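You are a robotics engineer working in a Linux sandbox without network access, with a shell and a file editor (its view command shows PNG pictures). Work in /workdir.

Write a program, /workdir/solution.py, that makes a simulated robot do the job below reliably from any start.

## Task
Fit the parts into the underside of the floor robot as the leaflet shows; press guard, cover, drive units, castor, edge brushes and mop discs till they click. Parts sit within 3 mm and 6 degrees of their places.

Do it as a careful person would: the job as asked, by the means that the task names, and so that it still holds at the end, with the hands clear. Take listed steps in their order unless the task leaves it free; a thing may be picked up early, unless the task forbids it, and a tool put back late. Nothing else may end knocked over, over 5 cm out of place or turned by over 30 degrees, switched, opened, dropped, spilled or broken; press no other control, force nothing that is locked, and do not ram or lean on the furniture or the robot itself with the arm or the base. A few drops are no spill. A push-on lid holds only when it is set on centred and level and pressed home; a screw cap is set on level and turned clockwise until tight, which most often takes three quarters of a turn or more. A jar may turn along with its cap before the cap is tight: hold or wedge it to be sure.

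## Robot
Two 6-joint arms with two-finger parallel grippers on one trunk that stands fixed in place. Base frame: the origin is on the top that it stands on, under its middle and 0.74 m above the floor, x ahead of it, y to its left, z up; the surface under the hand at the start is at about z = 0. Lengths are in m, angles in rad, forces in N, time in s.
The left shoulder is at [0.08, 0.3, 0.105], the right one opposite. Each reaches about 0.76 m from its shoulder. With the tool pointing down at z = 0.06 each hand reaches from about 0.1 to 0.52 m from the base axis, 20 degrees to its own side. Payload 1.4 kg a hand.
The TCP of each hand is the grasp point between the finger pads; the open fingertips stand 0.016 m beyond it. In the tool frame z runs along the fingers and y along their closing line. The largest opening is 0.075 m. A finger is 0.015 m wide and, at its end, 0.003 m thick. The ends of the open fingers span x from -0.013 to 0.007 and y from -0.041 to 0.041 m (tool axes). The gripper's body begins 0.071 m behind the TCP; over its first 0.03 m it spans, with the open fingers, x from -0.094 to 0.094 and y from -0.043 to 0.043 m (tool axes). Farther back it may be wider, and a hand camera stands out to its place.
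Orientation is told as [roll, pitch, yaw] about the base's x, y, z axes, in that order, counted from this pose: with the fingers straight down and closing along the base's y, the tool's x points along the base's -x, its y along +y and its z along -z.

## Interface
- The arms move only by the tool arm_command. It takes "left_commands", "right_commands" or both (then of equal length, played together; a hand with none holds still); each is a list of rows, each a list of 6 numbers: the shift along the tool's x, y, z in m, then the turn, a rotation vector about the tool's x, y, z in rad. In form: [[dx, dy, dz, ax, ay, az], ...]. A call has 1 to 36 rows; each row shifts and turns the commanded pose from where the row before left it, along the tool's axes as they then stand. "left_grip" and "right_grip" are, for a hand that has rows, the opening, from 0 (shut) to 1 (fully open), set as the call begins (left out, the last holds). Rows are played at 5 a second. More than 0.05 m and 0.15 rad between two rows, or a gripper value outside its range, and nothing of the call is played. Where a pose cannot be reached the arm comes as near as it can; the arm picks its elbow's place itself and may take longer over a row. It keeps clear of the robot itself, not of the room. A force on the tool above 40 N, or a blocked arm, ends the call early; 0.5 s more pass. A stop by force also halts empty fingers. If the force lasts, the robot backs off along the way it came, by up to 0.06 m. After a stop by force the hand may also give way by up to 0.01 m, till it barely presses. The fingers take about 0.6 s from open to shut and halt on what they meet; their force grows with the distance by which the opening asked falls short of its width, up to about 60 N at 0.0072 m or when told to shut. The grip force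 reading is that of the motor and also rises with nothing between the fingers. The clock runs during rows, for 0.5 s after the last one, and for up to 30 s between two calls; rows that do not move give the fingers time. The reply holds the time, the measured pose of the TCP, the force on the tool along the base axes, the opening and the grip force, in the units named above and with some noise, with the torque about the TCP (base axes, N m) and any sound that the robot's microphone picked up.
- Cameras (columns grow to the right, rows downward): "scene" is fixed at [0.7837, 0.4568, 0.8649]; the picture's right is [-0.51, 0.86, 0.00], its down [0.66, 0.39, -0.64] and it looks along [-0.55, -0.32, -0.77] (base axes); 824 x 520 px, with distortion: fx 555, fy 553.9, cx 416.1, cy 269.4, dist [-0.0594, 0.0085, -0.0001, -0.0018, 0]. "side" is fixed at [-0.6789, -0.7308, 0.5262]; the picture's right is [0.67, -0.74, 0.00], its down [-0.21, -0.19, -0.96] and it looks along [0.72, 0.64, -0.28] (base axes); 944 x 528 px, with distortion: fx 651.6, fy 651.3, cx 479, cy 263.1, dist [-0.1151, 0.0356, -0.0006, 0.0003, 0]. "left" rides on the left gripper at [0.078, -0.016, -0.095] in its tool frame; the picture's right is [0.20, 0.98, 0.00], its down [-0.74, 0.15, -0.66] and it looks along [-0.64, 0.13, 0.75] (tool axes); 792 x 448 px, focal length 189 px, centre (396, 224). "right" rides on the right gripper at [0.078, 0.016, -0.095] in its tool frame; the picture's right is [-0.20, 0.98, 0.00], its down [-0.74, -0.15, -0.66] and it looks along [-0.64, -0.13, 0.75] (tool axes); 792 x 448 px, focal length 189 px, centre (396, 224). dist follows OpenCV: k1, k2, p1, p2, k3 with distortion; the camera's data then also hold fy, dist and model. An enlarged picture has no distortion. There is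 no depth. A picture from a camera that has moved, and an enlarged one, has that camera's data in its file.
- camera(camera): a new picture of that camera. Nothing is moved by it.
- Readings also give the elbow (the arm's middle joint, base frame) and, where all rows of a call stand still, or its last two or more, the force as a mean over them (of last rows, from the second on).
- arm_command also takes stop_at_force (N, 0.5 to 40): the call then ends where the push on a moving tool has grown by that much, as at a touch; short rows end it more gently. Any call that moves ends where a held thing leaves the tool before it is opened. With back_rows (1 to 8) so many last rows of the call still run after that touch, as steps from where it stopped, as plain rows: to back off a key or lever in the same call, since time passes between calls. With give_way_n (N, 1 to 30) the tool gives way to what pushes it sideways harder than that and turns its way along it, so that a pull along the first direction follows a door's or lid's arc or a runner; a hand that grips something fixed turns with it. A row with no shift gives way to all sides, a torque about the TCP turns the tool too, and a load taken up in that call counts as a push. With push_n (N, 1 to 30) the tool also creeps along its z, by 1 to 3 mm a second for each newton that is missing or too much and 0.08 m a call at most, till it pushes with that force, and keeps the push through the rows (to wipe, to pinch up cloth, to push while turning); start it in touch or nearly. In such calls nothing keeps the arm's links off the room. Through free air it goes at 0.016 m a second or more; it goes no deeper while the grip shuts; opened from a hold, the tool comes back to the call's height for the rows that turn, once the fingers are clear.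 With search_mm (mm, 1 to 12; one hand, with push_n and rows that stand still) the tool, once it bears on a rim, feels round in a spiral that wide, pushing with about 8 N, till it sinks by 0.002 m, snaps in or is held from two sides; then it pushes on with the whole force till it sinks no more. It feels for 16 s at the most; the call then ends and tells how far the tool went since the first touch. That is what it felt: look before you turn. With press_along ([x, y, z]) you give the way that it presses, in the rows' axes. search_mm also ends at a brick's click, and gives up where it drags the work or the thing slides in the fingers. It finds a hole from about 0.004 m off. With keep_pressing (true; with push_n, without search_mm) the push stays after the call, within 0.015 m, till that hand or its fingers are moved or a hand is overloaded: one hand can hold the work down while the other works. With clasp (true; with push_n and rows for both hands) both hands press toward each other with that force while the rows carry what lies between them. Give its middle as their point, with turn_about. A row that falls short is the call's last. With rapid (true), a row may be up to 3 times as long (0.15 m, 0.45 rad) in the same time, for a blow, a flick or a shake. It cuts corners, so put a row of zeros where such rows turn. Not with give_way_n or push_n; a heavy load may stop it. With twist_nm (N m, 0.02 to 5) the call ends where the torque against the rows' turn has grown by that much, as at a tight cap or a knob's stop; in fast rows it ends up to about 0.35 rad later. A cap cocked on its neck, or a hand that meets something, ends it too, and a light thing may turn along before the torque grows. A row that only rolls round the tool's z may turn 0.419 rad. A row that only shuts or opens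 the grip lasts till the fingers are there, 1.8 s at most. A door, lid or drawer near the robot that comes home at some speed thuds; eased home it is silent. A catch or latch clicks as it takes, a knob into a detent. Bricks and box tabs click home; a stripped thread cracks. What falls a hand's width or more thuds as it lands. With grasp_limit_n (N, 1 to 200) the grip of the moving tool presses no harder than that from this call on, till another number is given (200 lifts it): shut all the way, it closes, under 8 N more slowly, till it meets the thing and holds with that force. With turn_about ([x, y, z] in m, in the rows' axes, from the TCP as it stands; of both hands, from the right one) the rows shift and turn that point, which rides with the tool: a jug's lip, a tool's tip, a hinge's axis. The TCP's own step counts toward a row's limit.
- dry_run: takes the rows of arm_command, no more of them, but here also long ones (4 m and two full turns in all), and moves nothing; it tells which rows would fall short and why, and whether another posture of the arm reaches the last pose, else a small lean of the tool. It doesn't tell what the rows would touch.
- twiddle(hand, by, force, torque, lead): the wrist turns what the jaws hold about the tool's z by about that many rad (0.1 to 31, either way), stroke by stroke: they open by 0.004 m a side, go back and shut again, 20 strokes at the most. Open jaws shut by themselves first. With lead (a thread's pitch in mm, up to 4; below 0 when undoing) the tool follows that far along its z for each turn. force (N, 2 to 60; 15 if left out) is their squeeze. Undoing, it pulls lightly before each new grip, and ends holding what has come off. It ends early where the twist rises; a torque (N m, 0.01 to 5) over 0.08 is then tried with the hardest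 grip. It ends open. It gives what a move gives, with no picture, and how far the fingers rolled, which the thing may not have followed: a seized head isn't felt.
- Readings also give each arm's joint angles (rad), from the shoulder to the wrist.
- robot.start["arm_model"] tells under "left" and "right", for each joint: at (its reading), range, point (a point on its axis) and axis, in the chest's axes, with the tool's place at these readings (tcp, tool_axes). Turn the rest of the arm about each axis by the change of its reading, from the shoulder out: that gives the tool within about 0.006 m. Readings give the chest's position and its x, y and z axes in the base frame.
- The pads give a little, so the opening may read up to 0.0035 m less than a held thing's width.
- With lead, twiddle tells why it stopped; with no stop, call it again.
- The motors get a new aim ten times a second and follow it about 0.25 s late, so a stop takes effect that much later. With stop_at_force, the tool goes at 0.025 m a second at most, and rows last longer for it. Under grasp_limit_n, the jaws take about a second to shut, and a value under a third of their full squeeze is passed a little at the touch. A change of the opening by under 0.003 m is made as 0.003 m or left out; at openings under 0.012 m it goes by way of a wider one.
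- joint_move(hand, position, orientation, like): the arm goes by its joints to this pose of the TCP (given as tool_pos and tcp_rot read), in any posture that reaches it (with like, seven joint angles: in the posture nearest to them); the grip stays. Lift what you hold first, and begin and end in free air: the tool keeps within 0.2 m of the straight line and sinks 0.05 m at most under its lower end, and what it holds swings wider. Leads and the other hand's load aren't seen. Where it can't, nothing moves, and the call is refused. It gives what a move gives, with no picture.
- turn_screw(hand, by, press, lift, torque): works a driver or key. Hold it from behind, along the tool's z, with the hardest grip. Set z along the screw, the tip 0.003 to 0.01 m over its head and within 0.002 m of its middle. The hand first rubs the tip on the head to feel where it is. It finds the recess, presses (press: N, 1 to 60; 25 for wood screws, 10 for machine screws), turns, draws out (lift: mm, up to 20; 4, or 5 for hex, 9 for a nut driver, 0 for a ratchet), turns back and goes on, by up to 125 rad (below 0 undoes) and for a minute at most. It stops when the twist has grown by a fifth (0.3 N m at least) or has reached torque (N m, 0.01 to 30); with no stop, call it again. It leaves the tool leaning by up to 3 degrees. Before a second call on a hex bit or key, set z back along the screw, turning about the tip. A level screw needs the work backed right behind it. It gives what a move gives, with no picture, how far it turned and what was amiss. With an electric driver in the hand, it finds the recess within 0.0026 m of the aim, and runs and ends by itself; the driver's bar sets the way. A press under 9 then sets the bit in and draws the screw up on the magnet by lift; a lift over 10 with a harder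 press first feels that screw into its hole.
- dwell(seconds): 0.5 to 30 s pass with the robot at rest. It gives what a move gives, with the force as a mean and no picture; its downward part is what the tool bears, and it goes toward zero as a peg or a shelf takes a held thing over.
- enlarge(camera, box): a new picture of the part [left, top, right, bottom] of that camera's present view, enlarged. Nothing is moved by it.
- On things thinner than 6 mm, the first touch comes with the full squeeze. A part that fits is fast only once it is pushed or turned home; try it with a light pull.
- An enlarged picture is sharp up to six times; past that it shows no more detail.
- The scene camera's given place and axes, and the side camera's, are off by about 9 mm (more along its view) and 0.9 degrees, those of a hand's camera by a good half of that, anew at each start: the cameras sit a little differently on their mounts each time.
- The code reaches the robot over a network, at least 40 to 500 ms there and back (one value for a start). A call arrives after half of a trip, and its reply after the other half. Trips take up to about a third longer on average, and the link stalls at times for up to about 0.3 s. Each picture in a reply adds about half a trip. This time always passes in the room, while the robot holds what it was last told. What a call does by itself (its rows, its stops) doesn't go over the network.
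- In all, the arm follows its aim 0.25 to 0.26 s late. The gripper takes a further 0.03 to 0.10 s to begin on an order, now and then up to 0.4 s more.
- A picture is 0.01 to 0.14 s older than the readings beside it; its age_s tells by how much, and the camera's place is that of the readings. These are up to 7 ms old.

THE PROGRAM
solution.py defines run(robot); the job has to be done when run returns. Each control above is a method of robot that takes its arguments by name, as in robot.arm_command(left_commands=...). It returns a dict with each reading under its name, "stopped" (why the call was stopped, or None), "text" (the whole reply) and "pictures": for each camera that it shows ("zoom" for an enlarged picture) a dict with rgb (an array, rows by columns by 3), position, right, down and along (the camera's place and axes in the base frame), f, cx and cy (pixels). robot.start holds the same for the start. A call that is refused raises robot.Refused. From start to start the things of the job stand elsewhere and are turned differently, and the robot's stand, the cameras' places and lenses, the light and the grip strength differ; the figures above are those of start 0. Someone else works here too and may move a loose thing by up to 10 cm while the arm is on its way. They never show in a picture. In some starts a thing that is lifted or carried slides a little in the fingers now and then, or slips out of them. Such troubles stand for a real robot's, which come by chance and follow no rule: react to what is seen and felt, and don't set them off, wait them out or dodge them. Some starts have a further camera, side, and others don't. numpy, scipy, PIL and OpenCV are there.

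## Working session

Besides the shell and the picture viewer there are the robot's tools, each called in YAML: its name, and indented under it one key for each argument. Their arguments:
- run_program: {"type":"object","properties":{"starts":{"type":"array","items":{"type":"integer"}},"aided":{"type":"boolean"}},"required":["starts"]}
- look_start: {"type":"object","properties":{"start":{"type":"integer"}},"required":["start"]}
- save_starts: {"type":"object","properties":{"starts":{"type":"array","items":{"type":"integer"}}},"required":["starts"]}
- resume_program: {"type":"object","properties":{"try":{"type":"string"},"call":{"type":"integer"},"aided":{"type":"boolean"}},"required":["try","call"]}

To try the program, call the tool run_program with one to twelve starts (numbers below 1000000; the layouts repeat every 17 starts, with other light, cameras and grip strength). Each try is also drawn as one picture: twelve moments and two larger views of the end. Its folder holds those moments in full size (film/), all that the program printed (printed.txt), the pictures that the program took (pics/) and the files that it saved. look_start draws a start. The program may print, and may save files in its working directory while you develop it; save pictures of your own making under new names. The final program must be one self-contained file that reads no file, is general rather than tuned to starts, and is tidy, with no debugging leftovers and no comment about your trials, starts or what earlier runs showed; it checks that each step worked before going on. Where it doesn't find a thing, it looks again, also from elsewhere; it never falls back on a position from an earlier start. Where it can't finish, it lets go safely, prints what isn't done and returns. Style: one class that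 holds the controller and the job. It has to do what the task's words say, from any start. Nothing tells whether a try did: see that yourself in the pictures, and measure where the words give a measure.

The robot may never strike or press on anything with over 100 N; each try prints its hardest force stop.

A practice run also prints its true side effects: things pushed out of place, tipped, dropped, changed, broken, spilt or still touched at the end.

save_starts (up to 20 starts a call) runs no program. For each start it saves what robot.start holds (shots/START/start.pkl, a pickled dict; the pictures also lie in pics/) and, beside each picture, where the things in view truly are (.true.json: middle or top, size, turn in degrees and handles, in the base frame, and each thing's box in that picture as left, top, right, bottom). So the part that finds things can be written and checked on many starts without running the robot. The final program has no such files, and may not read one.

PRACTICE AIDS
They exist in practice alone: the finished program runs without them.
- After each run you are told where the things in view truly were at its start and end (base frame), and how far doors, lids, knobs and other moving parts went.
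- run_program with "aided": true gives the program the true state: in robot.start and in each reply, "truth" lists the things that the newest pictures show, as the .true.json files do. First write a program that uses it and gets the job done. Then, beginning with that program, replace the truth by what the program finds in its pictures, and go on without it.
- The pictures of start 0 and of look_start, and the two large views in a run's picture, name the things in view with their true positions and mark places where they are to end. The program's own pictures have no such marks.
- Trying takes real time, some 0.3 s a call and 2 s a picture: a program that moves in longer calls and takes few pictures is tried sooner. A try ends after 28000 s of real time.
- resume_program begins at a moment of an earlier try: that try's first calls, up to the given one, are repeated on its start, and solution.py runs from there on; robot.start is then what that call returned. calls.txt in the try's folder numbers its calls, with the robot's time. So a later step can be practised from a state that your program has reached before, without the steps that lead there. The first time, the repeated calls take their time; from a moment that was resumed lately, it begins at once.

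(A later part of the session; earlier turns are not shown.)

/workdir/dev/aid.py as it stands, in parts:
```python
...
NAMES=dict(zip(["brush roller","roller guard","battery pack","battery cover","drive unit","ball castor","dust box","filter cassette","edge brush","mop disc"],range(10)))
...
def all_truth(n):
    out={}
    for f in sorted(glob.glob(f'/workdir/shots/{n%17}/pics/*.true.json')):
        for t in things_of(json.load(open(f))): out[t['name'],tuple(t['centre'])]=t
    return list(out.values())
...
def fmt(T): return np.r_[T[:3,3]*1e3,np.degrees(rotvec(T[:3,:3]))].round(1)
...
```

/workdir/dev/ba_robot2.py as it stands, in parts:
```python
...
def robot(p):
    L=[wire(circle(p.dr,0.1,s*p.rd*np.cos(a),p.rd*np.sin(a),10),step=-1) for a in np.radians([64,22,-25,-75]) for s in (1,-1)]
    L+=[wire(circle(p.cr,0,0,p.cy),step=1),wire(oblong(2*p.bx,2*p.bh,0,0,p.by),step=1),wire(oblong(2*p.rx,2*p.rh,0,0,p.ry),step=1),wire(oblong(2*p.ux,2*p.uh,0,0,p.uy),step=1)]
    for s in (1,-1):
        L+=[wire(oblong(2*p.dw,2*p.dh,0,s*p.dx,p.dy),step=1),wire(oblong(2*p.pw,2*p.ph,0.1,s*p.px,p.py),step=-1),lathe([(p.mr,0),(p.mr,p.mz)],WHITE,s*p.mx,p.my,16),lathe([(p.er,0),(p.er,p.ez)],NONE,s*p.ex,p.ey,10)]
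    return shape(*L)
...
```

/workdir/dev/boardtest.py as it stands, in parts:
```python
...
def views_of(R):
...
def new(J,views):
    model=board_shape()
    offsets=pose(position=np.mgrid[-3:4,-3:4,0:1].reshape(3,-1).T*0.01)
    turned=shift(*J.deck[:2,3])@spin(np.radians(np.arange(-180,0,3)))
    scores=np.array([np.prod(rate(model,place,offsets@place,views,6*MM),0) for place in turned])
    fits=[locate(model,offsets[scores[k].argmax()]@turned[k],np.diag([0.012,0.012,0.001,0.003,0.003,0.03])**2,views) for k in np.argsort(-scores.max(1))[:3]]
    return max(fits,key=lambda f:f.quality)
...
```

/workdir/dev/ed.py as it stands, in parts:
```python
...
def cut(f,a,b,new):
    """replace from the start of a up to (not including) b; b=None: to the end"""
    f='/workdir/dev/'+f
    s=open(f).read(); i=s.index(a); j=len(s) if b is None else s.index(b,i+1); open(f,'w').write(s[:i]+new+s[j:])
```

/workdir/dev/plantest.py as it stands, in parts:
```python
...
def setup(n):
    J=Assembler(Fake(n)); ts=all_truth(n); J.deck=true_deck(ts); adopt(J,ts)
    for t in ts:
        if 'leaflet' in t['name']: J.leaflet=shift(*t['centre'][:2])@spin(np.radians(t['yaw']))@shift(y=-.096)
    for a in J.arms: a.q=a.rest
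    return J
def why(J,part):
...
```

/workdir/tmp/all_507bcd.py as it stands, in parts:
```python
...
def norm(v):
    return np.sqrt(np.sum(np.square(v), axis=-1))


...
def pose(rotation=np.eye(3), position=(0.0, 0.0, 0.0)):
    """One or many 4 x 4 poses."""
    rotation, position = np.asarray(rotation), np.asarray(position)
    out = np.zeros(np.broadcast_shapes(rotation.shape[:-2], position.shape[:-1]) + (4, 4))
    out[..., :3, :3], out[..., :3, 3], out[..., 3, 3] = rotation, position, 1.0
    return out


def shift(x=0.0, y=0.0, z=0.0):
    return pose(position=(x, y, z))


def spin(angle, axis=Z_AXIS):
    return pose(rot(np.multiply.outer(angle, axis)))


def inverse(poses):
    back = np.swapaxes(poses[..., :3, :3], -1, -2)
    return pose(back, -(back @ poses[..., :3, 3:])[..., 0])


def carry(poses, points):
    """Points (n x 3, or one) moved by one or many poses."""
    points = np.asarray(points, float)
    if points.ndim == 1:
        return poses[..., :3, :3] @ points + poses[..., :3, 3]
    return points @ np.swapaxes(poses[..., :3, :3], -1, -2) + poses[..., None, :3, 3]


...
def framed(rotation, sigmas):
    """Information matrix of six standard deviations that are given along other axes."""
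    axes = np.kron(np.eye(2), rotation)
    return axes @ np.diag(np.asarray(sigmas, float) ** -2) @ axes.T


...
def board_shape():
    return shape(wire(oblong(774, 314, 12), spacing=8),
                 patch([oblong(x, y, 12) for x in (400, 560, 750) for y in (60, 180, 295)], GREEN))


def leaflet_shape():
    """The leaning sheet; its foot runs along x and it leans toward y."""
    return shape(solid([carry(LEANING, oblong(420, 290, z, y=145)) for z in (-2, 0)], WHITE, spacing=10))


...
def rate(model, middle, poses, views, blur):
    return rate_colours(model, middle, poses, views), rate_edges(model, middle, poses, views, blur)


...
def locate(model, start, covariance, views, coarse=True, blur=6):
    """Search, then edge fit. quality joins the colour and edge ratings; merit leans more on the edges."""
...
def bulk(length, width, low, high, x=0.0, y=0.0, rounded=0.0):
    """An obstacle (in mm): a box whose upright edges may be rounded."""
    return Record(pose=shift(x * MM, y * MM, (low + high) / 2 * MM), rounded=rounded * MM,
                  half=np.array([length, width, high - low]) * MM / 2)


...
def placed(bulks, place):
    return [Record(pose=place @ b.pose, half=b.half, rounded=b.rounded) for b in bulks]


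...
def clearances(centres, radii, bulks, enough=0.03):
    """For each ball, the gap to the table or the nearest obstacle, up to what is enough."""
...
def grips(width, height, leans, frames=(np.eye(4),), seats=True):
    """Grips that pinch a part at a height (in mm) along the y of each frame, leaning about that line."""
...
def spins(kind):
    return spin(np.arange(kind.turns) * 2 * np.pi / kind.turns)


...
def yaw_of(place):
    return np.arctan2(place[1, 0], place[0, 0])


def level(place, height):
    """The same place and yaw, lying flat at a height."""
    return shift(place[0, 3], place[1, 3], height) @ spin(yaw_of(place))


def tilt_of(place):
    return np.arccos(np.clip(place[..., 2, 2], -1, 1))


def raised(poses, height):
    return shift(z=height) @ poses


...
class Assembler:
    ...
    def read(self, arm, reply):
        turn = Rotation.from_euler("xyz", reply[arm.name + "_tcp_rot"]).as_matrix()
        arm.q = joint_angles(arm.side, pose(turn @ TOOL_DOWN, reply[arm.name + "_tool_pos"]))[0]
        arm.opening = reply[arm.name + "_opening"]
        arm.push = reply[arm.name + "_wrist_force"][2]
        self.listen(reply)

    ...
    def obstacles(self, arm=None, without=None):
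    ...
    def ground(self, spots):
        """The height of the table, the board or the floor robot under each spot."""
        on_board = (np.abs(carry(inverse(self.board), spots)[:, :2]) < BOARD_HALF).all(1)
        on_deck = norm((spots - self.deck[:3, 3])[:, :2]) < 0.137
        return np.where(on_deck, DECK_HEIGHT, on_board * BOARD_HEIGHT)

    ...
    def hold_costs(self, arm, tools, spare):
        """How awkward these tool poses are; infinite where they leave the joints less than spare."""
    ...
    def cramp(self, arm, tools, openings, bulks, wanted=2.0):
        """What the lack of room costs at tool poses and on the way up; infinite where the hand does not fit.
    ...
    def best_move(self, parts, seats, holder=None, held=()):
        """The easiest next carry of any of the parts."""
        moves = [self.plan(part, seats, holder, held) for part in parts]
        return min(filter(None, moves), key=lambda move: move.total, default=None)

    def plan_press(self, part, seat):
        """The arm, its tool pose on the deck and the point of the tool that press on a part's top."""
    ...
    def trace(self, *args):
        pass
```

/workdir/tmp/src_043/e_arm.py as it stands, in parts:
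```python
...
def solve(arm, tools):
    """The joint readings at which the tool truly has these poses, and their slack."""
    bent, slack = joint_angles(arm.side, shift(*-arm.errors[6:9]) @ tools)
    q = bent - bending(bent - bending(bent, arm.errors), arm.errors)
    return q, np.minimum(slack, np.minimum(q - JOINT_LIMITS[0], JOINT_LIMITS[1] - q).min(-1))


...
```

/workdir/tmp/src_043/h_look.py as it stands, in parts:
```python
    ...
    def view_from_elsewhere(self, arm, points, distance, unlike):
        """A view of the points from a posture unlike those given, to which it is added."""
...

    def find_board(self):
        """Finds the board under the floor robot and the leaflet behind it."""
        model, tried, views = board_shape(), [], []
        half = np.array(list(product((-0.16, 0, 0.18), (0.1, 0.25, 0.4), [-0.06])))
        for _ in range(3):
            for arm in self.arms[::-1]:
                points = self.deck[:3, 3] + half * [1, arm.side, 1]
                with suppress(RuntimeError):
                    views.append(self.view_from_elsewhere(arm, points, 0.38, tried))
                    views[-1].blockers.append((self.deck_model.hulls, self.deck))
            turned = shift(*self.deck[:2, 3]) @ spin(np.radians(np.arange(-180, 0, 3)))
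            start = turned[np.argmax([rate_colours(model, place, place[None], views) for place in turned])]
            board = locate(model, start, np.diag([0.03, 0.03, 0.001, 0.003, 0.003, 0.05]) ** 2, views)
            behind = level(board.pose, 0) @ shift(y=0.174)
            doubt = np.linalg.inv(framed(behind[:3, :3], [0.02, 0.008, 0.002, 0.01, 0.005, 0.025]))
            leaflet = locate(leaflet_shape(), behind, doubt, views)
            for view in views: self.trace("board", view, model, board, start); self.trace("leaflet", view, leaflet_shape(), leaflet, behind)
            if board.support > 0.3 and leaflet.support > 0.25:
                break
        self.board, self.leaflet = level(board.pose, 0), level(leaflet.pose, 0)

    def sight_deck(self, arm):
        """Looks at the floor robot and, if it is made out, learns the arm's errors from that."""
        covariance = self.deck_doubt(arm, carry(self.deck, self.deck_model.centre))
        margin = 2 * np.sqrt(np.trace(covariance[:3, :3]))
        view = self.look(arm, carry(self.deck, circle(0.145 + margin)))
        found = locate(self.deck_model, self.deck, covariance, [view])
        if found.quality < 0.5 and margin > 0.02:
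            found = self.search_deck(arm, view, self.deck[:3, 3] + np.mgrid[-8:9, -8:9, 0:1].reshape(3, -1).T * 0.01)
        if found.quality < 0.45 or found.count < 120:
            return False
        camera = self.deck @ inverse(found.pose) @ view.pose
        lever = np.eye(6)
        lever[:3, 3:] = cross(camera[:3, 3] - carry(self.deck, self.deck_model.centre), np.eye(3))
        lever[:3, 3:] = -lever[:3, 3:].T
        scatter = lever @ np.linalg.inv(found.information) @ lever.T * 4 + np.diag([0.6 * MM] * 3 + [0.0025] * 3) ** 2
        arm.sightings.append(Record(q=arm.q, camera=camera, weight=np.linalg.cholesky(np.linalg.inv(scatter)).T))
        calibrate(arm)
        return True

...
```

```bash
cd /workdir/dev; sed -i 's/np.mgrid\[-3:4,-3:4,0:1\]/np.mgrid[-5:6,-5:6,0:1]/' boardtest.py; (python boardtest.py '03[3479]_*' > ../tmp/o1 2>&1 &) ; python boardtest.py '04[0-3]_*' > ../tmp/o2 2>&1; sleep 20; cat ../tmp/o1 ../tmp/o2 | wc -l; grep -hE "BAD|Error" ../tmp/o1 ../tmp/o2; cat ../tmp/o1 ../tmp/o2 | sort -k9,9 | head -4
```

```text
70
IndexError: list index out of range
041_start301 2 1.5s q 0.53 e 0.73 s 0.71 [-7.7 -1.1  2.6] BAD
                                                                      ~~~~~~^^^^^^^^^^^^^^^^^^^^^
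           ~~^^^^^^^^^^^^^^^^^^^^^^^^^^^^^^
         ~~~~~~~~^^^
    J,vs=views_of(R); t0=time.time(); b=new(J,vs); g=fgap(gap(J.board,b.pose))
```

```bash
cd /workdir/dev; python - <<'E'
s=open('boardtest.py').read()
s=s.replace("        J,vs=views_of(R); t0","        try: J,vs=views_of(R)\n        except (IndexError,FileNotFoundError,ValueError): continue\n        t0")
open('boardtest.py','w').write(s)
E
python boardtest.py '03[3479]_*' > ../tmp/o1 2>&1; cat ../tmp/o1 ../tmp/o2 | wc -l; grep -hE "BAD|Error" ../tmp/o1 ../tmp/o2; cat ../tmp/o1 ../tmp/o2 | sort -k9,9 | head -4; grep -E "^ +board" ../runs/041_start301/log.txt
cat > e.py <<'E'
from ed import *
cut('src/h_look.py','    def find_board(self):','    def sight_deck(self, arm):','''    def fit_board(self, views):
        """The best fit to the views of a board that lies about centred under the floor robot."""
        model, offsets = board_shape(), pose(position=np.mgrid[-5:6, -5:6, 0:1].reshape(3, -1).T * 0.01)
        turned = shift(*self.deck[:2, 3]) @ spin(np.radians(np.arange(-180, 0, 3)))
        scores = np.prod([rate(model, place, offsets @ place, views, 6 * MM) for place in turned], 1)
        doubt = np.diag([0.012, 0.012, 0.001, 0.003, 0.003, 0.03]) ** 2
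        return max((locate(model, offsets[scores[k].argmax()] @ turned[k], doubt, views)
                    for k in np.argsort(-scores.max(1))[:3]), key=lambda found: found.quality)

    def find_board(self):
        """Finds the board under the floor robot and the leaflet behind it."""
        tried, views = [], []
        half = np.array(list(product((-0.16, 0, 0.18), (0.1, 0.25, 0.4), [-0.06])))
        for _ in range(4):
            for arm in self.arms[::-1]:
                points = self.deck[:3, 3] + half * [1, arm.side, 1]
                with suppress(RuntimeError):
                    views.append(self.view_from_elsewhere(arm, points, 0.38, tried))
                    views[-1].blockers.append((self.deck_model.hulls, self.deck))
            board = self.fit_board(views)
            behind = level(board.pose, 0) @ shift(y=0.174)
            doubt = np.linalg.inv(framed(behind[:3, :3], [0.02, 0.008, 0.002, 0.01, 0.005, 0.025]))
            leaflet = locate(leaflet_shape(), behind, doubt, views)
            for view in views: self.trace("board", view, board_shape(), board, board.pose); self.trace("leaflet", view, leaflet_shape(), leaflet, behind)
            if board.support > 0.45 and leaflet.support > 0.35:
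                break
        self.board, self.leaflet = level(board.pose, 0), level(leaflet.pose, 0)

''')
E
cat ed.py; python e.py; grep -n "def sight_deck" -B3 src/h_look.py; cat build.py
```

```text
95
041_start301 2 1.5s q 0.53 e 0.73 s 0.71 [-7.7 -1.1  2.6] BAD
033_start212 2 1.0s q 0.48 e 0.62 s 0.57 [-0.5 -0.8  0.4] 
037_start263 2 1.6s q 0.43 e 0.56 s 0.57 [0.  0.4 0.5] 
041_start307 2 1.4s q 0.44 e 0.60 s 0.57 [-0.2 -1.6  0.6] 
043_start327 2 1.4s q 0.48 e 0.61 s 0.59 [0.  0.4 0.2] 
    board q 0.24 c 0.44 e 0.36 s 0.37 n 235 [-4.5 -0.4  1.8  0.  -0.   8.1]
    board q 0.24 c 0.44 e 0.36 s 0.37 n 235 [-4.5 -0.4  1.8  0.  -0.   8.1]
def sub(f,a,b,n=1):
    f='/workdir/dev/'+f
    s=open(f).read(); assert s.count(a)>=1,(f,a); open(f,'w').write(s.replace(a,b) if n==0 else s.replace(a,b,n))
def cut(f,a,b,new):
    """replace from the start of a up to (not including) b; b=None: to the end"""
    f='/workdir/dev/'+f
    s=open(f).read(); i=s.index(a); j=len(s) if b is None else s.index(b,i+1); open(f,'w').write(s[:i]+new+s[j:])
120-                break
121-        self.board, self.leaflet = level(board.pose, 0), level(leaflet.pose, 0)
122-
123:    def sight_deck(self, arm):
"""concatenates dev/src into a self-contained solution, without the trace calls"""
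import ast,glob,sys
src=''.join(open(f).read() for f in sorted(glob.glob('/workdir/dev/src/*.py')))
src=src[:src.index('\n    def trace(self')]
lines=src.split('\n'); drop=set()
def is_trace(n): return isinstance(n,ast.Expr) and isinstance(n.value,ast.Call) and getattr(n.value.func,'attr','')=='trace' and getattr(n.value.func.value,'id','')=='self'
for n in ast.walk(ast.parse(src)):
    if is_trace(n) or (isinstance(n,(ast.For,ast.If)) and all(is_trace(b) for b in n.body) and not n.orelse): drop|=set(range(n.lineno-1,n.end_lineno))
out='\n'.join(l for i,l in enumerate(lines) if i not in drop).rstrip()+'\n\n\ndef run(robot):\n    Assembler(robot).run()\n'
ast.parse(out); assert 'self.trace' not in out
open(sys.argv[1] if len(sys.argv)>1 else '/workdir/solution.py','w').write(out); print(out.count('\n'),'lines')
```

```bash
cd /workdir/dev; cat plantest.py; cat > lay.py <<'E'
from aid import *
rows={}
for n in range(17):
    ts=all_truth(n); d=[t for t in ts if t['name']=='floor robot']; b=[t for t in ts if t['name']=='floor robot board']
    print(n,[(t['name'][-5:],np.round(t['centre'][:2],3).tolist(),round(t['yaw'])) for t in d[:1]+b[:1]],end=' ')
    if n%2: print()
    o=np.array((b or d)[0]['centre'][:2])
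    for t in ts:
        if t['name'] in NAMES: rows.setdefault(t['name'],[]).append((*(np.array(t['centre'][:2])-o),t['tilt']))
print()
for k,v in rows.items():
    v=np.array(v); print(k,len(v),'x',np.percentile(v[:,0],[0,10,50,90,100]).round(2),'y',np.percentile(v[:,1],[0,10,50,90,100]).round(2),'tilted',(v[:,2]>60).sum(),((v[:,2]>3)&(v[:,2]<60)).sum())
E
python lay.py
```

```text
from aid import *
import sys
def setup(n):
    J=Assembler(Fake(n)); ts=all_truth(n); J.deck=true_deck(ts); adopt(J,ts)
    for t in ts:
        if 'leaflet' in t['name']: J.leaflet=shift(*t['centre'][:2])@spin(np.radians(t['yaw']))@shift(y=-.096)
    for a in J.arms: a.q=a.rest
    return J
def why(J,part):
    k=part.kind; bulks=J.obstacles(without=part); out=[]
    for a in J.arms:
        tools=part.pose@spins(k)[:,None]@np.array([g.pose for g in k.grips]); tools=tools.reshape(-1,4,4)
        sl=np.minimum(*(solve(a,raised(tools,h))[1] for h in (0,HOVER))); ok=np.flatnonzero((sl>0)&(tools[:,2,2]<-.3))
        rs=[(-min(9,J.cramp(a,tools[i][None],[min(k.grips[i%len(k.grips)].width+e,.075) for e in (0,.012)],bulks)[0])/1e3,i) for i in ok]
        rs.sort(reverse=True)
        out.append(f'{a.name} maxslack {np.nanmax(sl):.2f} n {len(ok)} '+str([(round(r*1e3),round(np.degrees(np.arccos(-tools[i,2,2]))),round(float(sl[i]),2)) for r,i in rs[:3]]))
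    return out
if __name__=='__main__':
  for n in map(int,sys.argv[1:]):
    J=setup(n); line=[]; worst=[]; t0=time.time()
    for k in J.kinds:
        cnt=0
        while True:
            loose=[p for p in J.parts if p.kind is k and p.seat is None]
            if not loose: break
            taken=[p.seat[:3,3] for p in J.parts if p.kind is k and p.seat is not None]; seats=[s for s in k.seats if all(norm(s[:3,3]-t)>MM for t in taken)]
            try:
                m=J.best_move(loose,seats); cnt+=1
                if m is None: raise RuntimeError('none')
                worst.append(solve(m.arm,m.stand@m.way@m.grip.pose)[1] if m.seat is not None else 9)
                if cnt>10: raise RuntimeError('loop')
                if m.grip.cost>.5: print('  rough',n,k.name,m.arm.name,'w',round(m.grip.width*1e3),fgap(gap(k.grips[0].pose,m.grip.pose,PINCH*Z_AXIS)),round(m.grip.cost,1),'tooltilt',round(180-np.degrees(tilt_of(m.start@m.grip.pose))),'to',fmt(m.stand))
                if m.seat is None: m.part.pose=m.stand@m.way
                else: m.part.seat=m.seat@m.way; m.part.pose=J.deck@m.part.seat
            except RuntimeError as e:
                p=loose[0]; p.pose=p.last if p.pose is None else p.pose; print('  FAIL',n,k.name,(p.pose[:3,3]*1e3).round(),round(np.degrees(tilt_of(p.pose))),*why(J,p)); p.seat=seats[0]; p.pose=J.deck@p.seat
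        line.append(str(cnt))
    print(n,' '.join(line),round(time.time()-t0),'s',np.sort(worst)[:3],flush=True)
0 [('robot', [0.343, 0.17], -90), ('board', [0.335, 0.17], -90)] 1 [('robot', [0.337, -0.132], -91), ('board', [0.329, -0.132], -91)] 
2 [('robot', [0.342, -0.017], 95), ('board', [0.335, -0.03], -90)] 3 [('robot', [0.343, 0.17], -90), ('board', [0.335, 0.17], -90)] 
4 [('robot', [0.339, 0.09], -90), ('board', [0.331, 0.09], -90)] 5 [('robot', [0.343, -0.23], -90), ('board', [0.335, -0.23], -90)] 
6 [('robot', [0.342, 0.193], -90)] 7 [('robot', [0.343, -0.23], -90), ('board', [0.335, -0.23], -90)] 
8 [('robot', [0.343, -0.13], -90), ('board', [0.335, -0.13], -90)] 9 [('robot', [0.343, 0.17], -90)] 
10 [('robot', [0.343, -0.23], -90), ('board', [0.335, -0.23], -90)] 11 [('robot', [0.343, 0.17], -90), ('board', [0.335, 0.17], -90)] 
12 [('robot', [0.343, -0.23], -90)] 13 [('robot', [0.343, 0.17], -90)] 
14 [('robot', [0.343, 0.17], -90), ('board', [0.335, 0.17], -90)] 15 [('robot', [0.338, 0.171], -91), ('board', [0.33, 0.171], -91)] 
16 [('robot', [0.343, -0.23], -90), ('board', [0.335, -0.23], -90)] 
brush roller 17 x [0.11 0.12 0.13 0.17 0.17] y [0.25 0.27 0.3  0.35 0.37] tilted 0 5
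battery pack 17 x [-0.06 -0.04 -0.04 -0.03 -0.03] y [0.19 0.22 0.22 0.25 0.28] tilted 0 0
dust box 17 x [-0.02 -0.01 -0.01  0.01  0.03] y [-0.22 -0.21 -0.21 -0.2  -0.19] tilted 0 0
filter cassette 17 x [-0.03 -0.02  0.02  0.11  0.15] y [-0.4  -0.38 -0.34 -0.27 -0.26] tilted 0 1
roller guard 17 x [0.03 0.03 0.04 0.05 0.05] y [0.27 0.27 0.27 0.31 0.31] tilted 0 0
battery cover 17 x [-0.31 -0.28 -0.19 -0.15 -0.13] y [-0.1   0.1   0.2   0.28  0.3 ] tilted 0 8
drive unit 34 x [-0.01  0.01  0.1   0.14  0.18] y [-0.41 -0.4  -0.23 -0.19 -0.18] tilted 24 0
edge brush 34 x [-0.22 -0.2  -0.09 -0.04 -0.03] y [0.12 0.29 0.34 0.38 0.4 ] tilted 0 6
mop disc 34 x [-0.21 -0.21 -0.15 -0.09 -0.08] y [-0.35 -0.33 -0.26 -0.2  -0.19] tilted 0 4
ball castor 17 x [-0.04 -0.01  0.12  0.16  0.27] y [-0.47 -0.4  -0.34 -0.29 -0.27] tilted 17 0
```

```bash
cd /workdir/dev; cat > synth.py <<'E'
from plantest import *
POOL=None
def pool():
    global POOL
    if POOL is None:
        POOL={}
        for n in range(17):
            J=setup(n)
            for p in J.parts: POOL.setdefault(p.kind.name,[]).append(inverse(J.board)@p.pose)
    return POOL
def apart(J,p,others,margin=3*MM):
    for o in others:
        for a,b in ((p,o),(o,p)):
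            c=carry(a.pose,np.vstack([a.kind.corners,(a.kind.corners+a.kind.model.centre)/2,[a.kind.model.centre]]))
            if clearances(c,0.0,placed(b.kind.bulks,b.pose)).min()<margin: return False
    c=carry(p.pose,p.kind.corners)
    return clearances(c,0.0,placed(DECK_BULKS,J.deck)+STAND_BULKS+placed([bulk(424, 292, -130, 0, y=145)], J.leaflet @ LEANING)).min()>margin
def synth(seed):
    rng=np.random.default_rng(seed); P=pool()
    while True:
        J=setup(int(rng.integers(17))); done=[]
        for p in J.parts:
            for _ in range(200):
                p.pose=J.board@P[p.kind.name][rng.integers(len(P[p.kind.name]))]
                lv=J.ground(carry(p.pose,p.kind.corners)); nominal=abs(np.sin(2*yaw_of(p.pose)))<0.03 and tilt_of(p.pose)<0.1
                if np.ptp(lv)==0 and not nominal:
                    c=carry(p.pose,p.kind.model.centre)*[1,1,0]
                    q=shift(*c+np.r_[rng.normal(0,0.012,2),0])@spin(rng.uniform(0,2*np.pi) if p.kind.name not in('roller guard',) else 0)@shift(*-c)@p.pose
                    l2=J.ground(carry(q,p.kind.corners))
                    if np.ptp(l2)==0: p.pose=raised(q,l2[0]-lv[0])
                    else: continue
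                if apart(J,p,done): break
            else: break
            done.append(p)
        else: return J
def simulate(J,n):
    line=[]; t0=time.time()
    for k in J.kinds:
        cnt=0
        while True:
            loose=[p for p in J.parts if p.kind is k and p.seat is None]
            if not loose: break
            taken=[p.seat[:3,3] for p in J.parts if p.kind is k and p.seat is not None]; seats=[s for s in k.seats if all(norm(s[:3,3]-t)>MM for t in taken)]
            m=J.best_move(loose,seats); cnt+=1
            if m is None or cnt>12:
                p=loose[0]; print('  FAIL',n,k.name,'deck',J.deck[:2,3].round(2),fmt(p.pose),round(np.degrees(tilt_of(p.pose))),*why(J,p)); pickle.dump(J.__dict__|{'robot':None},open(f'/workdir/tmp/syn_{n}_{k.name[:3]}.pkl','wb')); p.seat=seats[0]; p.pose=J.deck@p.seat; continue
            if m.grip.cost>.5 or m.total>7.5: print('  rough',n,k.name,m.arm.name,(m.start[:3,3]*1e3).round(),f'cost {m.grip.cost:.1f} total {m.total:.1f}')
            if m.seat is None: m.part.pose=m.stand@m.way
            else: m.part.seat=m.seat@m.way; m.part.pose=J.deck@m.part.seat
        line.append(str(cnt))
    print(n,' '.join(line),round(time.time()-t0),'s',flush=True)
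if __name__=='__main__':
    for n in range(int(sys.argv[1]),int(sys.argv[2])): simulate(synth(n),n)
E
export OMP_NUM_THREADS=1 OPENBLAS_NUM_THREADS=1; (timeout 560 python synth.py 0 100 > ../tmp/o1 2>&1 &); timeout 560 python synth.py 100 200 > ../tmp/o2 2>&1; sleep 1; cat ../tmp/o1 ../tmp/o2 | grep -cE "^[0-9]"; cat ../tmp/o1 ../tmp/o2 | grep -vE "^[0-9]" | cut -c1-260 | head -70
```

```text
38
  rough 6 drive unit right [ 444. -609.   23.] cost 2.1 total 10.3
  rough 8 drive unit right [ 482. -602.   24.] cost 2.2 total 10.3
  rough 9 drive unit right [ 444. -609.   23.] cost 2.1 total 10.3
  rough 15 brush roller left [502. 519.   9.] cost 2.9 total 8.2
  rough 18 brush roller left [497. 487.  10.] cost 2.2 total 6.8
  rough 101 roller guard left [375.  40.  12.] cost 2.3 total 7.4
  rough 108 roller guard left [395. 421.  12.] cost 2.2 total 6.6
  rough 115 drive unit right [ 482. -602.   24.] cost 2.2 total 10.3
```

```bash
cd /workdir/dev; python - <<'E'
s=open('synth.py').read()
s=s.replace("done=[]\n","done=[]\n        if seed>=1000: J.deck=shift(*rng.normal(0,0.008,2))@J.deck@spin(rng.uniform(0,2*np.pi))\n")
s=s.replace("else: m.part.seat=m.seat@m.way; m.part.pose=J.deck@m.part.seat","""else:
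                m.part.seat=m.seat@m.way; m.part.pose=J.deck@m.part.seat
                try: J.plan_press(m.part,m.part.seat)
                except RuntimeError as e: print('  NOPRESS',n,k.name,'deck',fmt(J.deck))""")
s=s.replace("print(n,' '.join(line),","print(n,fmt(J.deck)[[0,1,5]],' '.join(line),")
open('synth.py','w').write(s)
E
export OMP_NUM_THREADS=1 OPENBLAS_NUM_THREADS=1; (timeout 560 python synth.py 1000 1100 > ../tmp/o1 2>&1 &); timeout 560 python synth.py 1100 1200 > ../tmp/o2 2>&1; sleep 1; cat ../tmp/o1 ../tmp/o2 | grep -cE "^[0-9]"; cat ../tmp/o1 ../tmp/o2 | grep -vE "^[0-9]" | cut -c1-260 | head -70
```

```text
19
/workdir/dev/plantest.py:16: RuntimeWarning: invalid value encountered in arccos
  out.append(f'{a.name} maxslack {np.nanmax(sl):.2f} n {len(ok)} '+str([(round(r*1e3),round(np.degrees(np.arccos(-tools[i,2,2]))),round(float(sl[i]),2)) for r,i in rs[:3]]))
Traceback (most recent call last):
  File "/workdir/dev/synth.py", line 57, in <module>
    for n in range(int(sys.argv[1]),int(sys.argv[2])): simulate(synth(n),n)
                                                       ~~~~~~~~^^^^^^^^^^^^
  File "/workdir/dev/synth.py", line 47, in simulate
    p=loose[0]; print('  FAIL',n,k.name,'deck',J.deck[:2,3].round(2),fmt(p.pose),round(np.degrees(tilt_of(p.pose))),*why(J,p)); pickle.dump(J.__dict__|{'robot':None},open(f'/workdir/tmp/syn_{n}_{k.name[:3]}.pkl','wb')); p.seat=seats[0]; p.pose=J.deck@p.seat; c
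                                                                                                                     ~~~^^^^^
  File "/workdir/dev/plantest.py", line 16, in why
    out.append(f'{a.name} maxslack {np.nanmax(sl):.2f} n {len(ok)} '+str([(round(r*1e3),round(np.degrees(np.arccos(-tools[i,2,2]))),round(float(sl[i]),2)) for r,i in rs[:3]]))
                                                                                        ~~~~~^^^^^^^^^^^^^^^^^^^^^^^^^^^^^^^^^^^^^^
ValueError: cannot convert float NaN to integer
  NOPRESS 1108 drive unit deck [328.5 177.3  74.    0.    0.  150.4]
  NOPRESS 1109 drive unit deck [ 346.9 -228.3   74.    -0.    -0.  -178.9]
  rough 1111 roller guard left [374. 440.  12.] cost 2.2 total 6.6
  FAIL 1111 drive unit deck [0.35 0.16] [ 491.8  -26.1   26.  -119.8   14.7  119.8] 90 left maxslack 0.36 n 5 [(-9, 20, 0.07), (-9, 40, 0.27), (-9, 45, 0.32)] right maxslack 0.31 n 6 [(0, 20, 0.09), (0, 20, 0.09), (0, 20, 0.06)]
  FAIL 1113 drive unit deck [0.35 0.18] [ 415.8 -191.8   26.    72.2   67.3  -72.2] 90 left maxslack 0.33 n 0 [] right maxslack 0.41 n 12 [(0, 40, 0.38), (0, 45, 0.38), (0, 20, 0.38)]
  rough 1117 brush roller left [501. 521.   9.] cost 2.6 total 7.8
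  rough 1117 drive unit right [485. -89.  22.] cost 0.0 total 9.9
  rough 1118 brush roller left [497. 487.  10.] cost 2.2 total 6.7
```

```bash
cd /workdir/dev; grep -hE "^[0-9]" ../tmp/o1 ../tmp/o2 | cut -c1-80; cat > t3.py <<'E'
from synth import *
for n in (1108,1109,1111,1113):
    J=synth(n); k=J.kinds[4]; print(n,fmt(J.deck))
    for seat in k.seats:
        for name,G in (('29',[g for g in k.grips if g.seats]),('71',grips(71,22,(0,10,-10,20,-20,30,-30)))):
            tools=(raised(J.deck@seat,k.release)@spins(k)[:,None]@np.array([g.pose for g in G])).reshape(-1,4,4)
            print('  ',(J.deck@seat)[:2,3].round(3),name,[np.minimum(*(solve(a,raised(tools,h))[1] for h in (0,HOVER))).max().round(3) for a in J.arms],[np.minimum(*(solve(a,raised(tools,h))[1] for h in (0,0.025))).max().round(3) for a in J.arms])
E
python t3.py; cat src/e_arm.py | sed -n 1,110p
```

```text
1100 [ 350.1 -221.4  -88.1] 2 1 1 1 6 3 2 1 2 2 33 s
1101 [ 333.4  161.9 -127.6] 1 1 1 1 4 3 1 2 2 2 42 s
1102 [351.1 181.4  19.6] 1 1 1 1 4 3 1 1 2 2 38 s
1103 [ 336.6 -238.8  -26.5] 2 1 1 1 4 2 1 1 2 2 21 s
1104 [339.2 173.3 176.6] 1 1 1 1 4 2 1 2 2 2 26 s
1105 [ 340.  -239.    58.1] 2 1 1 1 4 3 1 1 2 2 18 s
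1106 [ 347.  -228.3   51.9] 2 1 1 1 4 2 1 1 2 2 21 s
1107 [342.3 164.  134.8] 1 1 1 1 3 2 2 2 2 2 26 s
1108 [328.5 177.3 150.4] 1 1 1 1 4 2 1 2 2 2 13 s
1109 [ 346.9 -228.3 -178.9] 2 1 1 1 3 3 1 1 2 2 32 s
1110 [ 350.2 -231.9  -87.9] 2 1 1 1 4 3 1 1 2 2 22 s
1111 [346.8 156.8 148.1] 1 2 1 2 3 2 1 2 2 2 36 s
1112 [347.4 179.7 115.1] 2 1 1 2 3 2 1 2 2 2 10 s
1113 [347.2 175.1 156.8] 1 1 1 1 2 3 1 2 2 2 27 s
1114 [ 344.4  169.9 -168.9] 1 1 1 1 5 3 1 2 2 2 57 s
1115 [345.7 187.8 -86.7] 1 1 1 1 3 2 1 2 2 2 17 s
1116 [ 335.7  172.  -112.4] 1 1 1 1 5 2 1 2 2 2 25 s
1117 [328.3 161.4  14.2] 2 1 1 1 5 3 1 1 2 2 40 s
1118 [349.3 172.  -87.6] 2 1 1 1 4 3 1 2 2 2 34 s
1108 [328.5 177.3  74.    0.    0.  150.4]
   [0.24 0.23] 29 [np.float64(0.135), np.float64(-0.117)] [np.float64(0.213), np.float64(-0.117)]
   [0.24 0.23] 71 [np.float64(0.496), np.float64(-0.208)] [np.float64(0.566), np.float64(-0.177)]
   [0.42 0.13] 29 [np.float64(0.039), np.float64(-0.117)] [np.float64(0.124), np.float64(-0.117)]
   [0.42 0.13] 71 [np.float64(0.348), np.float64(-0.213)] [np.float64(0.373), np.float64(-0.182)]
1109 [ 346.9 -228.3   74.    -0.    -0.  -178.9]
   [ 0.24 -0.23] 29 [np.float64(-0.117), np.float64(0.185)] [np.float64(-0.061), np.float64(0.262)]
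   [ 0.24 -0.23] 71 [np.float64(-0.157), np.float64(0.477)] [np.float64(-0.127), np.float64(0.549)]
   [ 0.46 -0.22] 29 [np.float64(-0.117), np.float64(0.12)] [np.float64(-0.117), np.float64(0.198)]
   [ 0.46 -0.22] 71 [np.float64(-0.117), np.float64(0.347)] [np.float64(-0.117), np.float64(0.372)]
1111 [346.8 156.8  74.    0.    0.  148.1]
   [0.26 0.22] 29 [np.float64(0.161), np.float64(-0.117)] [np.float64(0.24), np.float64(-0.012)]
   [0.26 0.22] 71 [np.float64(0.542), np.float64(-0.218)] [np.float64(0.57), np.float64(-0.187)]
   [0.44 0.1 ] 29 [np.float64(-0.03), np.float64(-0.117)] [np.float64(0.059), np.float64(-0.018)]
   [0.44 0.1 ] 71 [np.float64(0.307), np.float64(-0.214)] [np.float64(0.333), np.float64(-0.183)]
1113 [347.2 175.1  74.    0.    0.  156.8]
   [0.25 0.22] 29 [np.float64(0.143), np.float64(-0.117)] [np.float64(0.222), np.float64(-0.009)]
   [0.25 0.22] 71 [np.float64(0.547), np.float64(-0.261)] [np.float64(0.576), np.float64(-0.231)]
   [0.45 0.14] 29 [np.float64(-0.041), np.float64(-0.117)] [np.float64(0.054), np.float64(-0.117)]
   [0.45 0.14] 71 [np.float64(0.32), np.float64(-0.127)] [np.float64(0.346), np.float64(-0.117)]


# ---------------------------------------------------------------- arms

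JOINT_LIMITS = np.array([[-2.583, -1.535, 0.035, -1.535, 0.035, -2.059],
                         [3.019, 2.059, 3.054, 1.535, 3.106, 2.059]])
WRIST = np.array([-0.044, 0.0, -0.1663])
FULL_OPENING = 75 * MM
UPPER_ARM, FOREARM, KINK = 0.264, np.hypot(0.245, 0.06), np.arctan2(0.06, 0.245)
ERROR_SIGMAS = np.r_[0.04, 0.02, 0.02, 0.04, 0.04, 0.04,    # joint zeros
                     0.03, 0.03, 0.012,                     # place of the shoulder
                     [0.004] * 3, [0.007] * 3,              # camera mount
                     [0.008] * 3]                           # sag of the three pitch joints


def within_limits(margin):
    return JOINT_LIMITS + [[margin], [-margin]]


def links(side, q):
    """Poses of the six links and of the tool, for one or many sets of joint angles."""
    offsets = [(0.06, 0.3 * side, 0), (0.02, 0, 0.105), (0, 0, UPPER_ARM), (-0.06, 0, 0.245), (0, 0, 0.074), (0, 0, 0)]
    axes = [-side * Z_AXIS, Y_AXIS, Y_AXIS, Y_AXIS, -side * X_AXIS, Y_AXIS]
    frames, frame = [], np.eye(4)
    for angle, offset, axis in zip(np.moveaxis(q, -1, 0), offsets, axes):
        frame = frame @ shift(*offset) @ spin(angle, axis)
        frames.append(frame)
    return frames + [frame @ spin(side * np.pi / 2, X_AXIS) @ shift(*-WRIST)]


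def joint_angles(side, tools):
    """Elbow-up joint angles for tool poses, and how far they are from any limit (rad)."""
    x, y, z = np.moveaxis(carry(tools, WRIST) - [0.06, 0.3 * side, 0.105], -1, 0)
    heading = np.arctan2(y, x)
    local = spin(-heading)[..., :3, :3] @ tools[..., :3, :3]
    yaw = np.arccos(np.clip(-side * local[..., 1, 2], -1, 1))
    pitch = np.arctan2(local[..., 0, 2], local[..., 2, 2]) % (2 * np.pi)
    normal = np.stack([np.cos(pitch), 0 * pitch, -np.sin(pitch)], -1)
    roll = np.arctan2(side * np.sum(normal * local[..., 1], -1), np.sum(normal * local[..., 0], -1))
    out, up = np.hypot(x, y) - 0.02 - 0.074 * np.sin(pitch), z - 0.074 * np.cos(pitch)
    stretch = (out ** 2 + up ** 2 - UPPER_ARM ** 2 - FOREARM ** 2) / (2 * UPPER_ARM * FOREARM)
    bend = np.arccos(np.clip(stretch, -1, 1))
    shoulder = np.arctan2(out, up) - np.arctan2(FOREARM * np.sin(bend), UPPER_ARM + FOREARM * np.cos(bend))
    q = np.stack([-side * heading, shoulder, bend + KINK, pitch - shoulder - bend - KINK, yaw, roll], -1)
    slack = np.minimum(q - JOINT_LIMITS[0], JOINT_LIMITS[1] - q).min(-1)
    return q, np.minimum(slack, np.minimum((bend - 0.35) / 3, np.sin(yaw) - 0.3))


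def bending(q, errors):
    """How far the true joint angles are from the read ones."""
    fore = q[..., 1] + q[..., 2] - KINK
    levers = np.stack([np.sin(q[..., 1]), np.sin(fore), np.sin(fore + KINK + q[..., 3])], -1)
    torques = np.cumsum(levers[..., ::-1] * [0.3, 0.5, 0.7], -1)[..., ::-1]
    return errors[:6] + np.insert(torques * errors[15:], [0, 3, 3], 0.0, axis=-1)


def true_links(arm, q, errors=None):
    errors = arm.errors if errors is None else errors
    return [shift(*errors[6:9]) @ frame for frame in links(arm.side, q + bending(q, errors))]


def true_tool(arm, q):
    return true_links(arm, q)[-1]


def mount(arm, errors=None):
    """The camera's pose in the tool's axes."""
    errors = arm.errors if errors is None else errors
    return nudge(arm.given_mount, errors[9:15])


def true_camera(arm, q, errors=None):
    return true_links(arm, q, errors)[-1] @ mount(arm, errors)


def solve(arm, tools):
    """The joint readings at which the tool truly has these poses, and their slack."""
    bent, slack = joint_angles(arm.side, shift(*-arm.errors[6:9]) @ tools)
    q = bent - bending(bent - bending(bent, arm.errors), arm.errors)
    return q, np.minimum(slack, np.minimum(q - JOINT_LIMITS[0], JOINT_LIMITS[1] - q).min(-1))


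def camera_jacobian(arm, q, point):
    """How a point that is fixed to the camera moves and turns with the arm's errors."""
    camera = true_camera(arm, q)
    pivot = carry(inverse(camera), point)
    return np.stack([gap(camera, true_camera(arm, q, arm.errors + step), pivot) / 1e-6
                     for step in 1e-6 * np.eye(len(arm.errors))], 1)


def calibrate(arm):
    """Fits the arm's errors to the camera poses that its pictures gave."""
    readings = np.array([s.q for s in arm.sightings])
    cameras = np.array([s.camera for s in arm.sightings])
    weights = np.array([s.weight for s in arm.sightings])

    def misfit(errors):
        steps = (weights @ gap(cameras, true_camera(arm, readings, errors))[..., None])[..., 0]
        return np.r_[(steps / (1 + (norm(steps)[:, None] / 4) ** 2) ** 0.25).ravel(), errors / ERROR_SIGMAS]

    best = least_squares(misfit, arm.errors, x_scale=ERROR_SIGMAS)
    arm.errors, arm.covariance = best.x, np.linalg.inv(best.jac.T @ best.jac)


def rows_through(start, poses):
    """Rows for arm_command that lead from start through the poses."""
    steps = inverse(np.concatenate([[start], poses[:-1]])) @ poses
    return np.c_[steps[:, :3, 3], rotvec(steps[:, :3, :3])]
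```

```bash
cd /workdir/dev; cat > scan.py <<'E'
from plantest import *
import sys
for n in map(int,sys.argv[1:]):
    J=setup(n); D=J.deck.copy(); bad={}
    for yaw in range(0,360,15):
        for off in ((0,0),(0.012,0.0)):
            J.deck=shift(*off)@D@spin(np.radians(yaw))
            for p in J.parts: p.pose=None
            P=sorted(J.parts,key=lambda p:J.kinds.index(p.kind)); 
            for k in J.kinds:
                for p,seat in zip([p for p in P if p.kind is k],k.seats):
                    G=[g for g in k.grips if g.seats]; holds=spins(k)[:,None]@np.array([g.pose for g in G])
                    tools=(raised(J.deck@seat,k.release)@holds).reshape(-1,4,4); w=np.tile([g.width for g in G],k.turns); best=np.inf
                    for a in J.arms:
                        c=J.hold_costs(a,tools,0.03); o=np.argsort(c)[:14]; o=o[np.isfinite(c[o])]
                        if len(o): best=min(best,(c[o]+J.cramp(a,tools[o],[w[o],np.minimum(w[o]+.006,.075)],J.obstacles(without=p))).min())
                    p.pose=J.deck@seat
                    if best>2.5: bad.setdefault(k.name,[]).append(f'{yaw}{"+" if off[0] else ""}{"" if np.isinf(best) else "~"}')
                    try: J.plan_press(p,seat)
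                    except RuntimeError: bad.setdefault('press '+k.name,[]).append(f'{yaw}{"+" if off[0] else ""}')
    print(n,D[:2,3].round(3)); [print('   ',k,' '.join(v)) for k,v in bad.items()]
E
export OMP_NUM_THREADS=1 OPENBLAS_NUM_THREADS=1; (python scan.py 0 2 6 > ../tmp/o1 2>&1 &) ; time python scan.py 1 4 5 > ../tmp/o2 2>&1; sleep 8; cat ../tmp/o1 ../tmp/o2
```

```text
0 [0.34 0.17]
    drive unit 60 60+ 75+ 240 240+ 255+
    press drive unit 60 60+ 75 75+ 240 240+ 255 255+
    press filter 150 150+ 165+
    filter 150+
2 [ 0.34 -0.02]
6 [0.34 0.19]
    press drive unit 60 60+ 75 75+ 240 240+ 255 255+
    drive unit 75+ 255 255+
    press filter 165+
1 [ 0.34 -0.13]
    press battery cover 30+
    press drive unit 105 105+ 120 120+ 285 285+ 300 300+
    drive unit 120 120+ 300+
    press dust box 210+
    filter 210+
    press filter 210+
4 [0.34 0.09]
    press drive unit 75+ 255 255+
5 [ 0.34 -0.23]
    press drive unit 90 90+ 105 105+ 270+ 285 285 285+
    drive unit 105 105+ 285 285+
    press filter 195 195+
real	0m58.041s
user	0m57.052s
sys	0m0.176s
```

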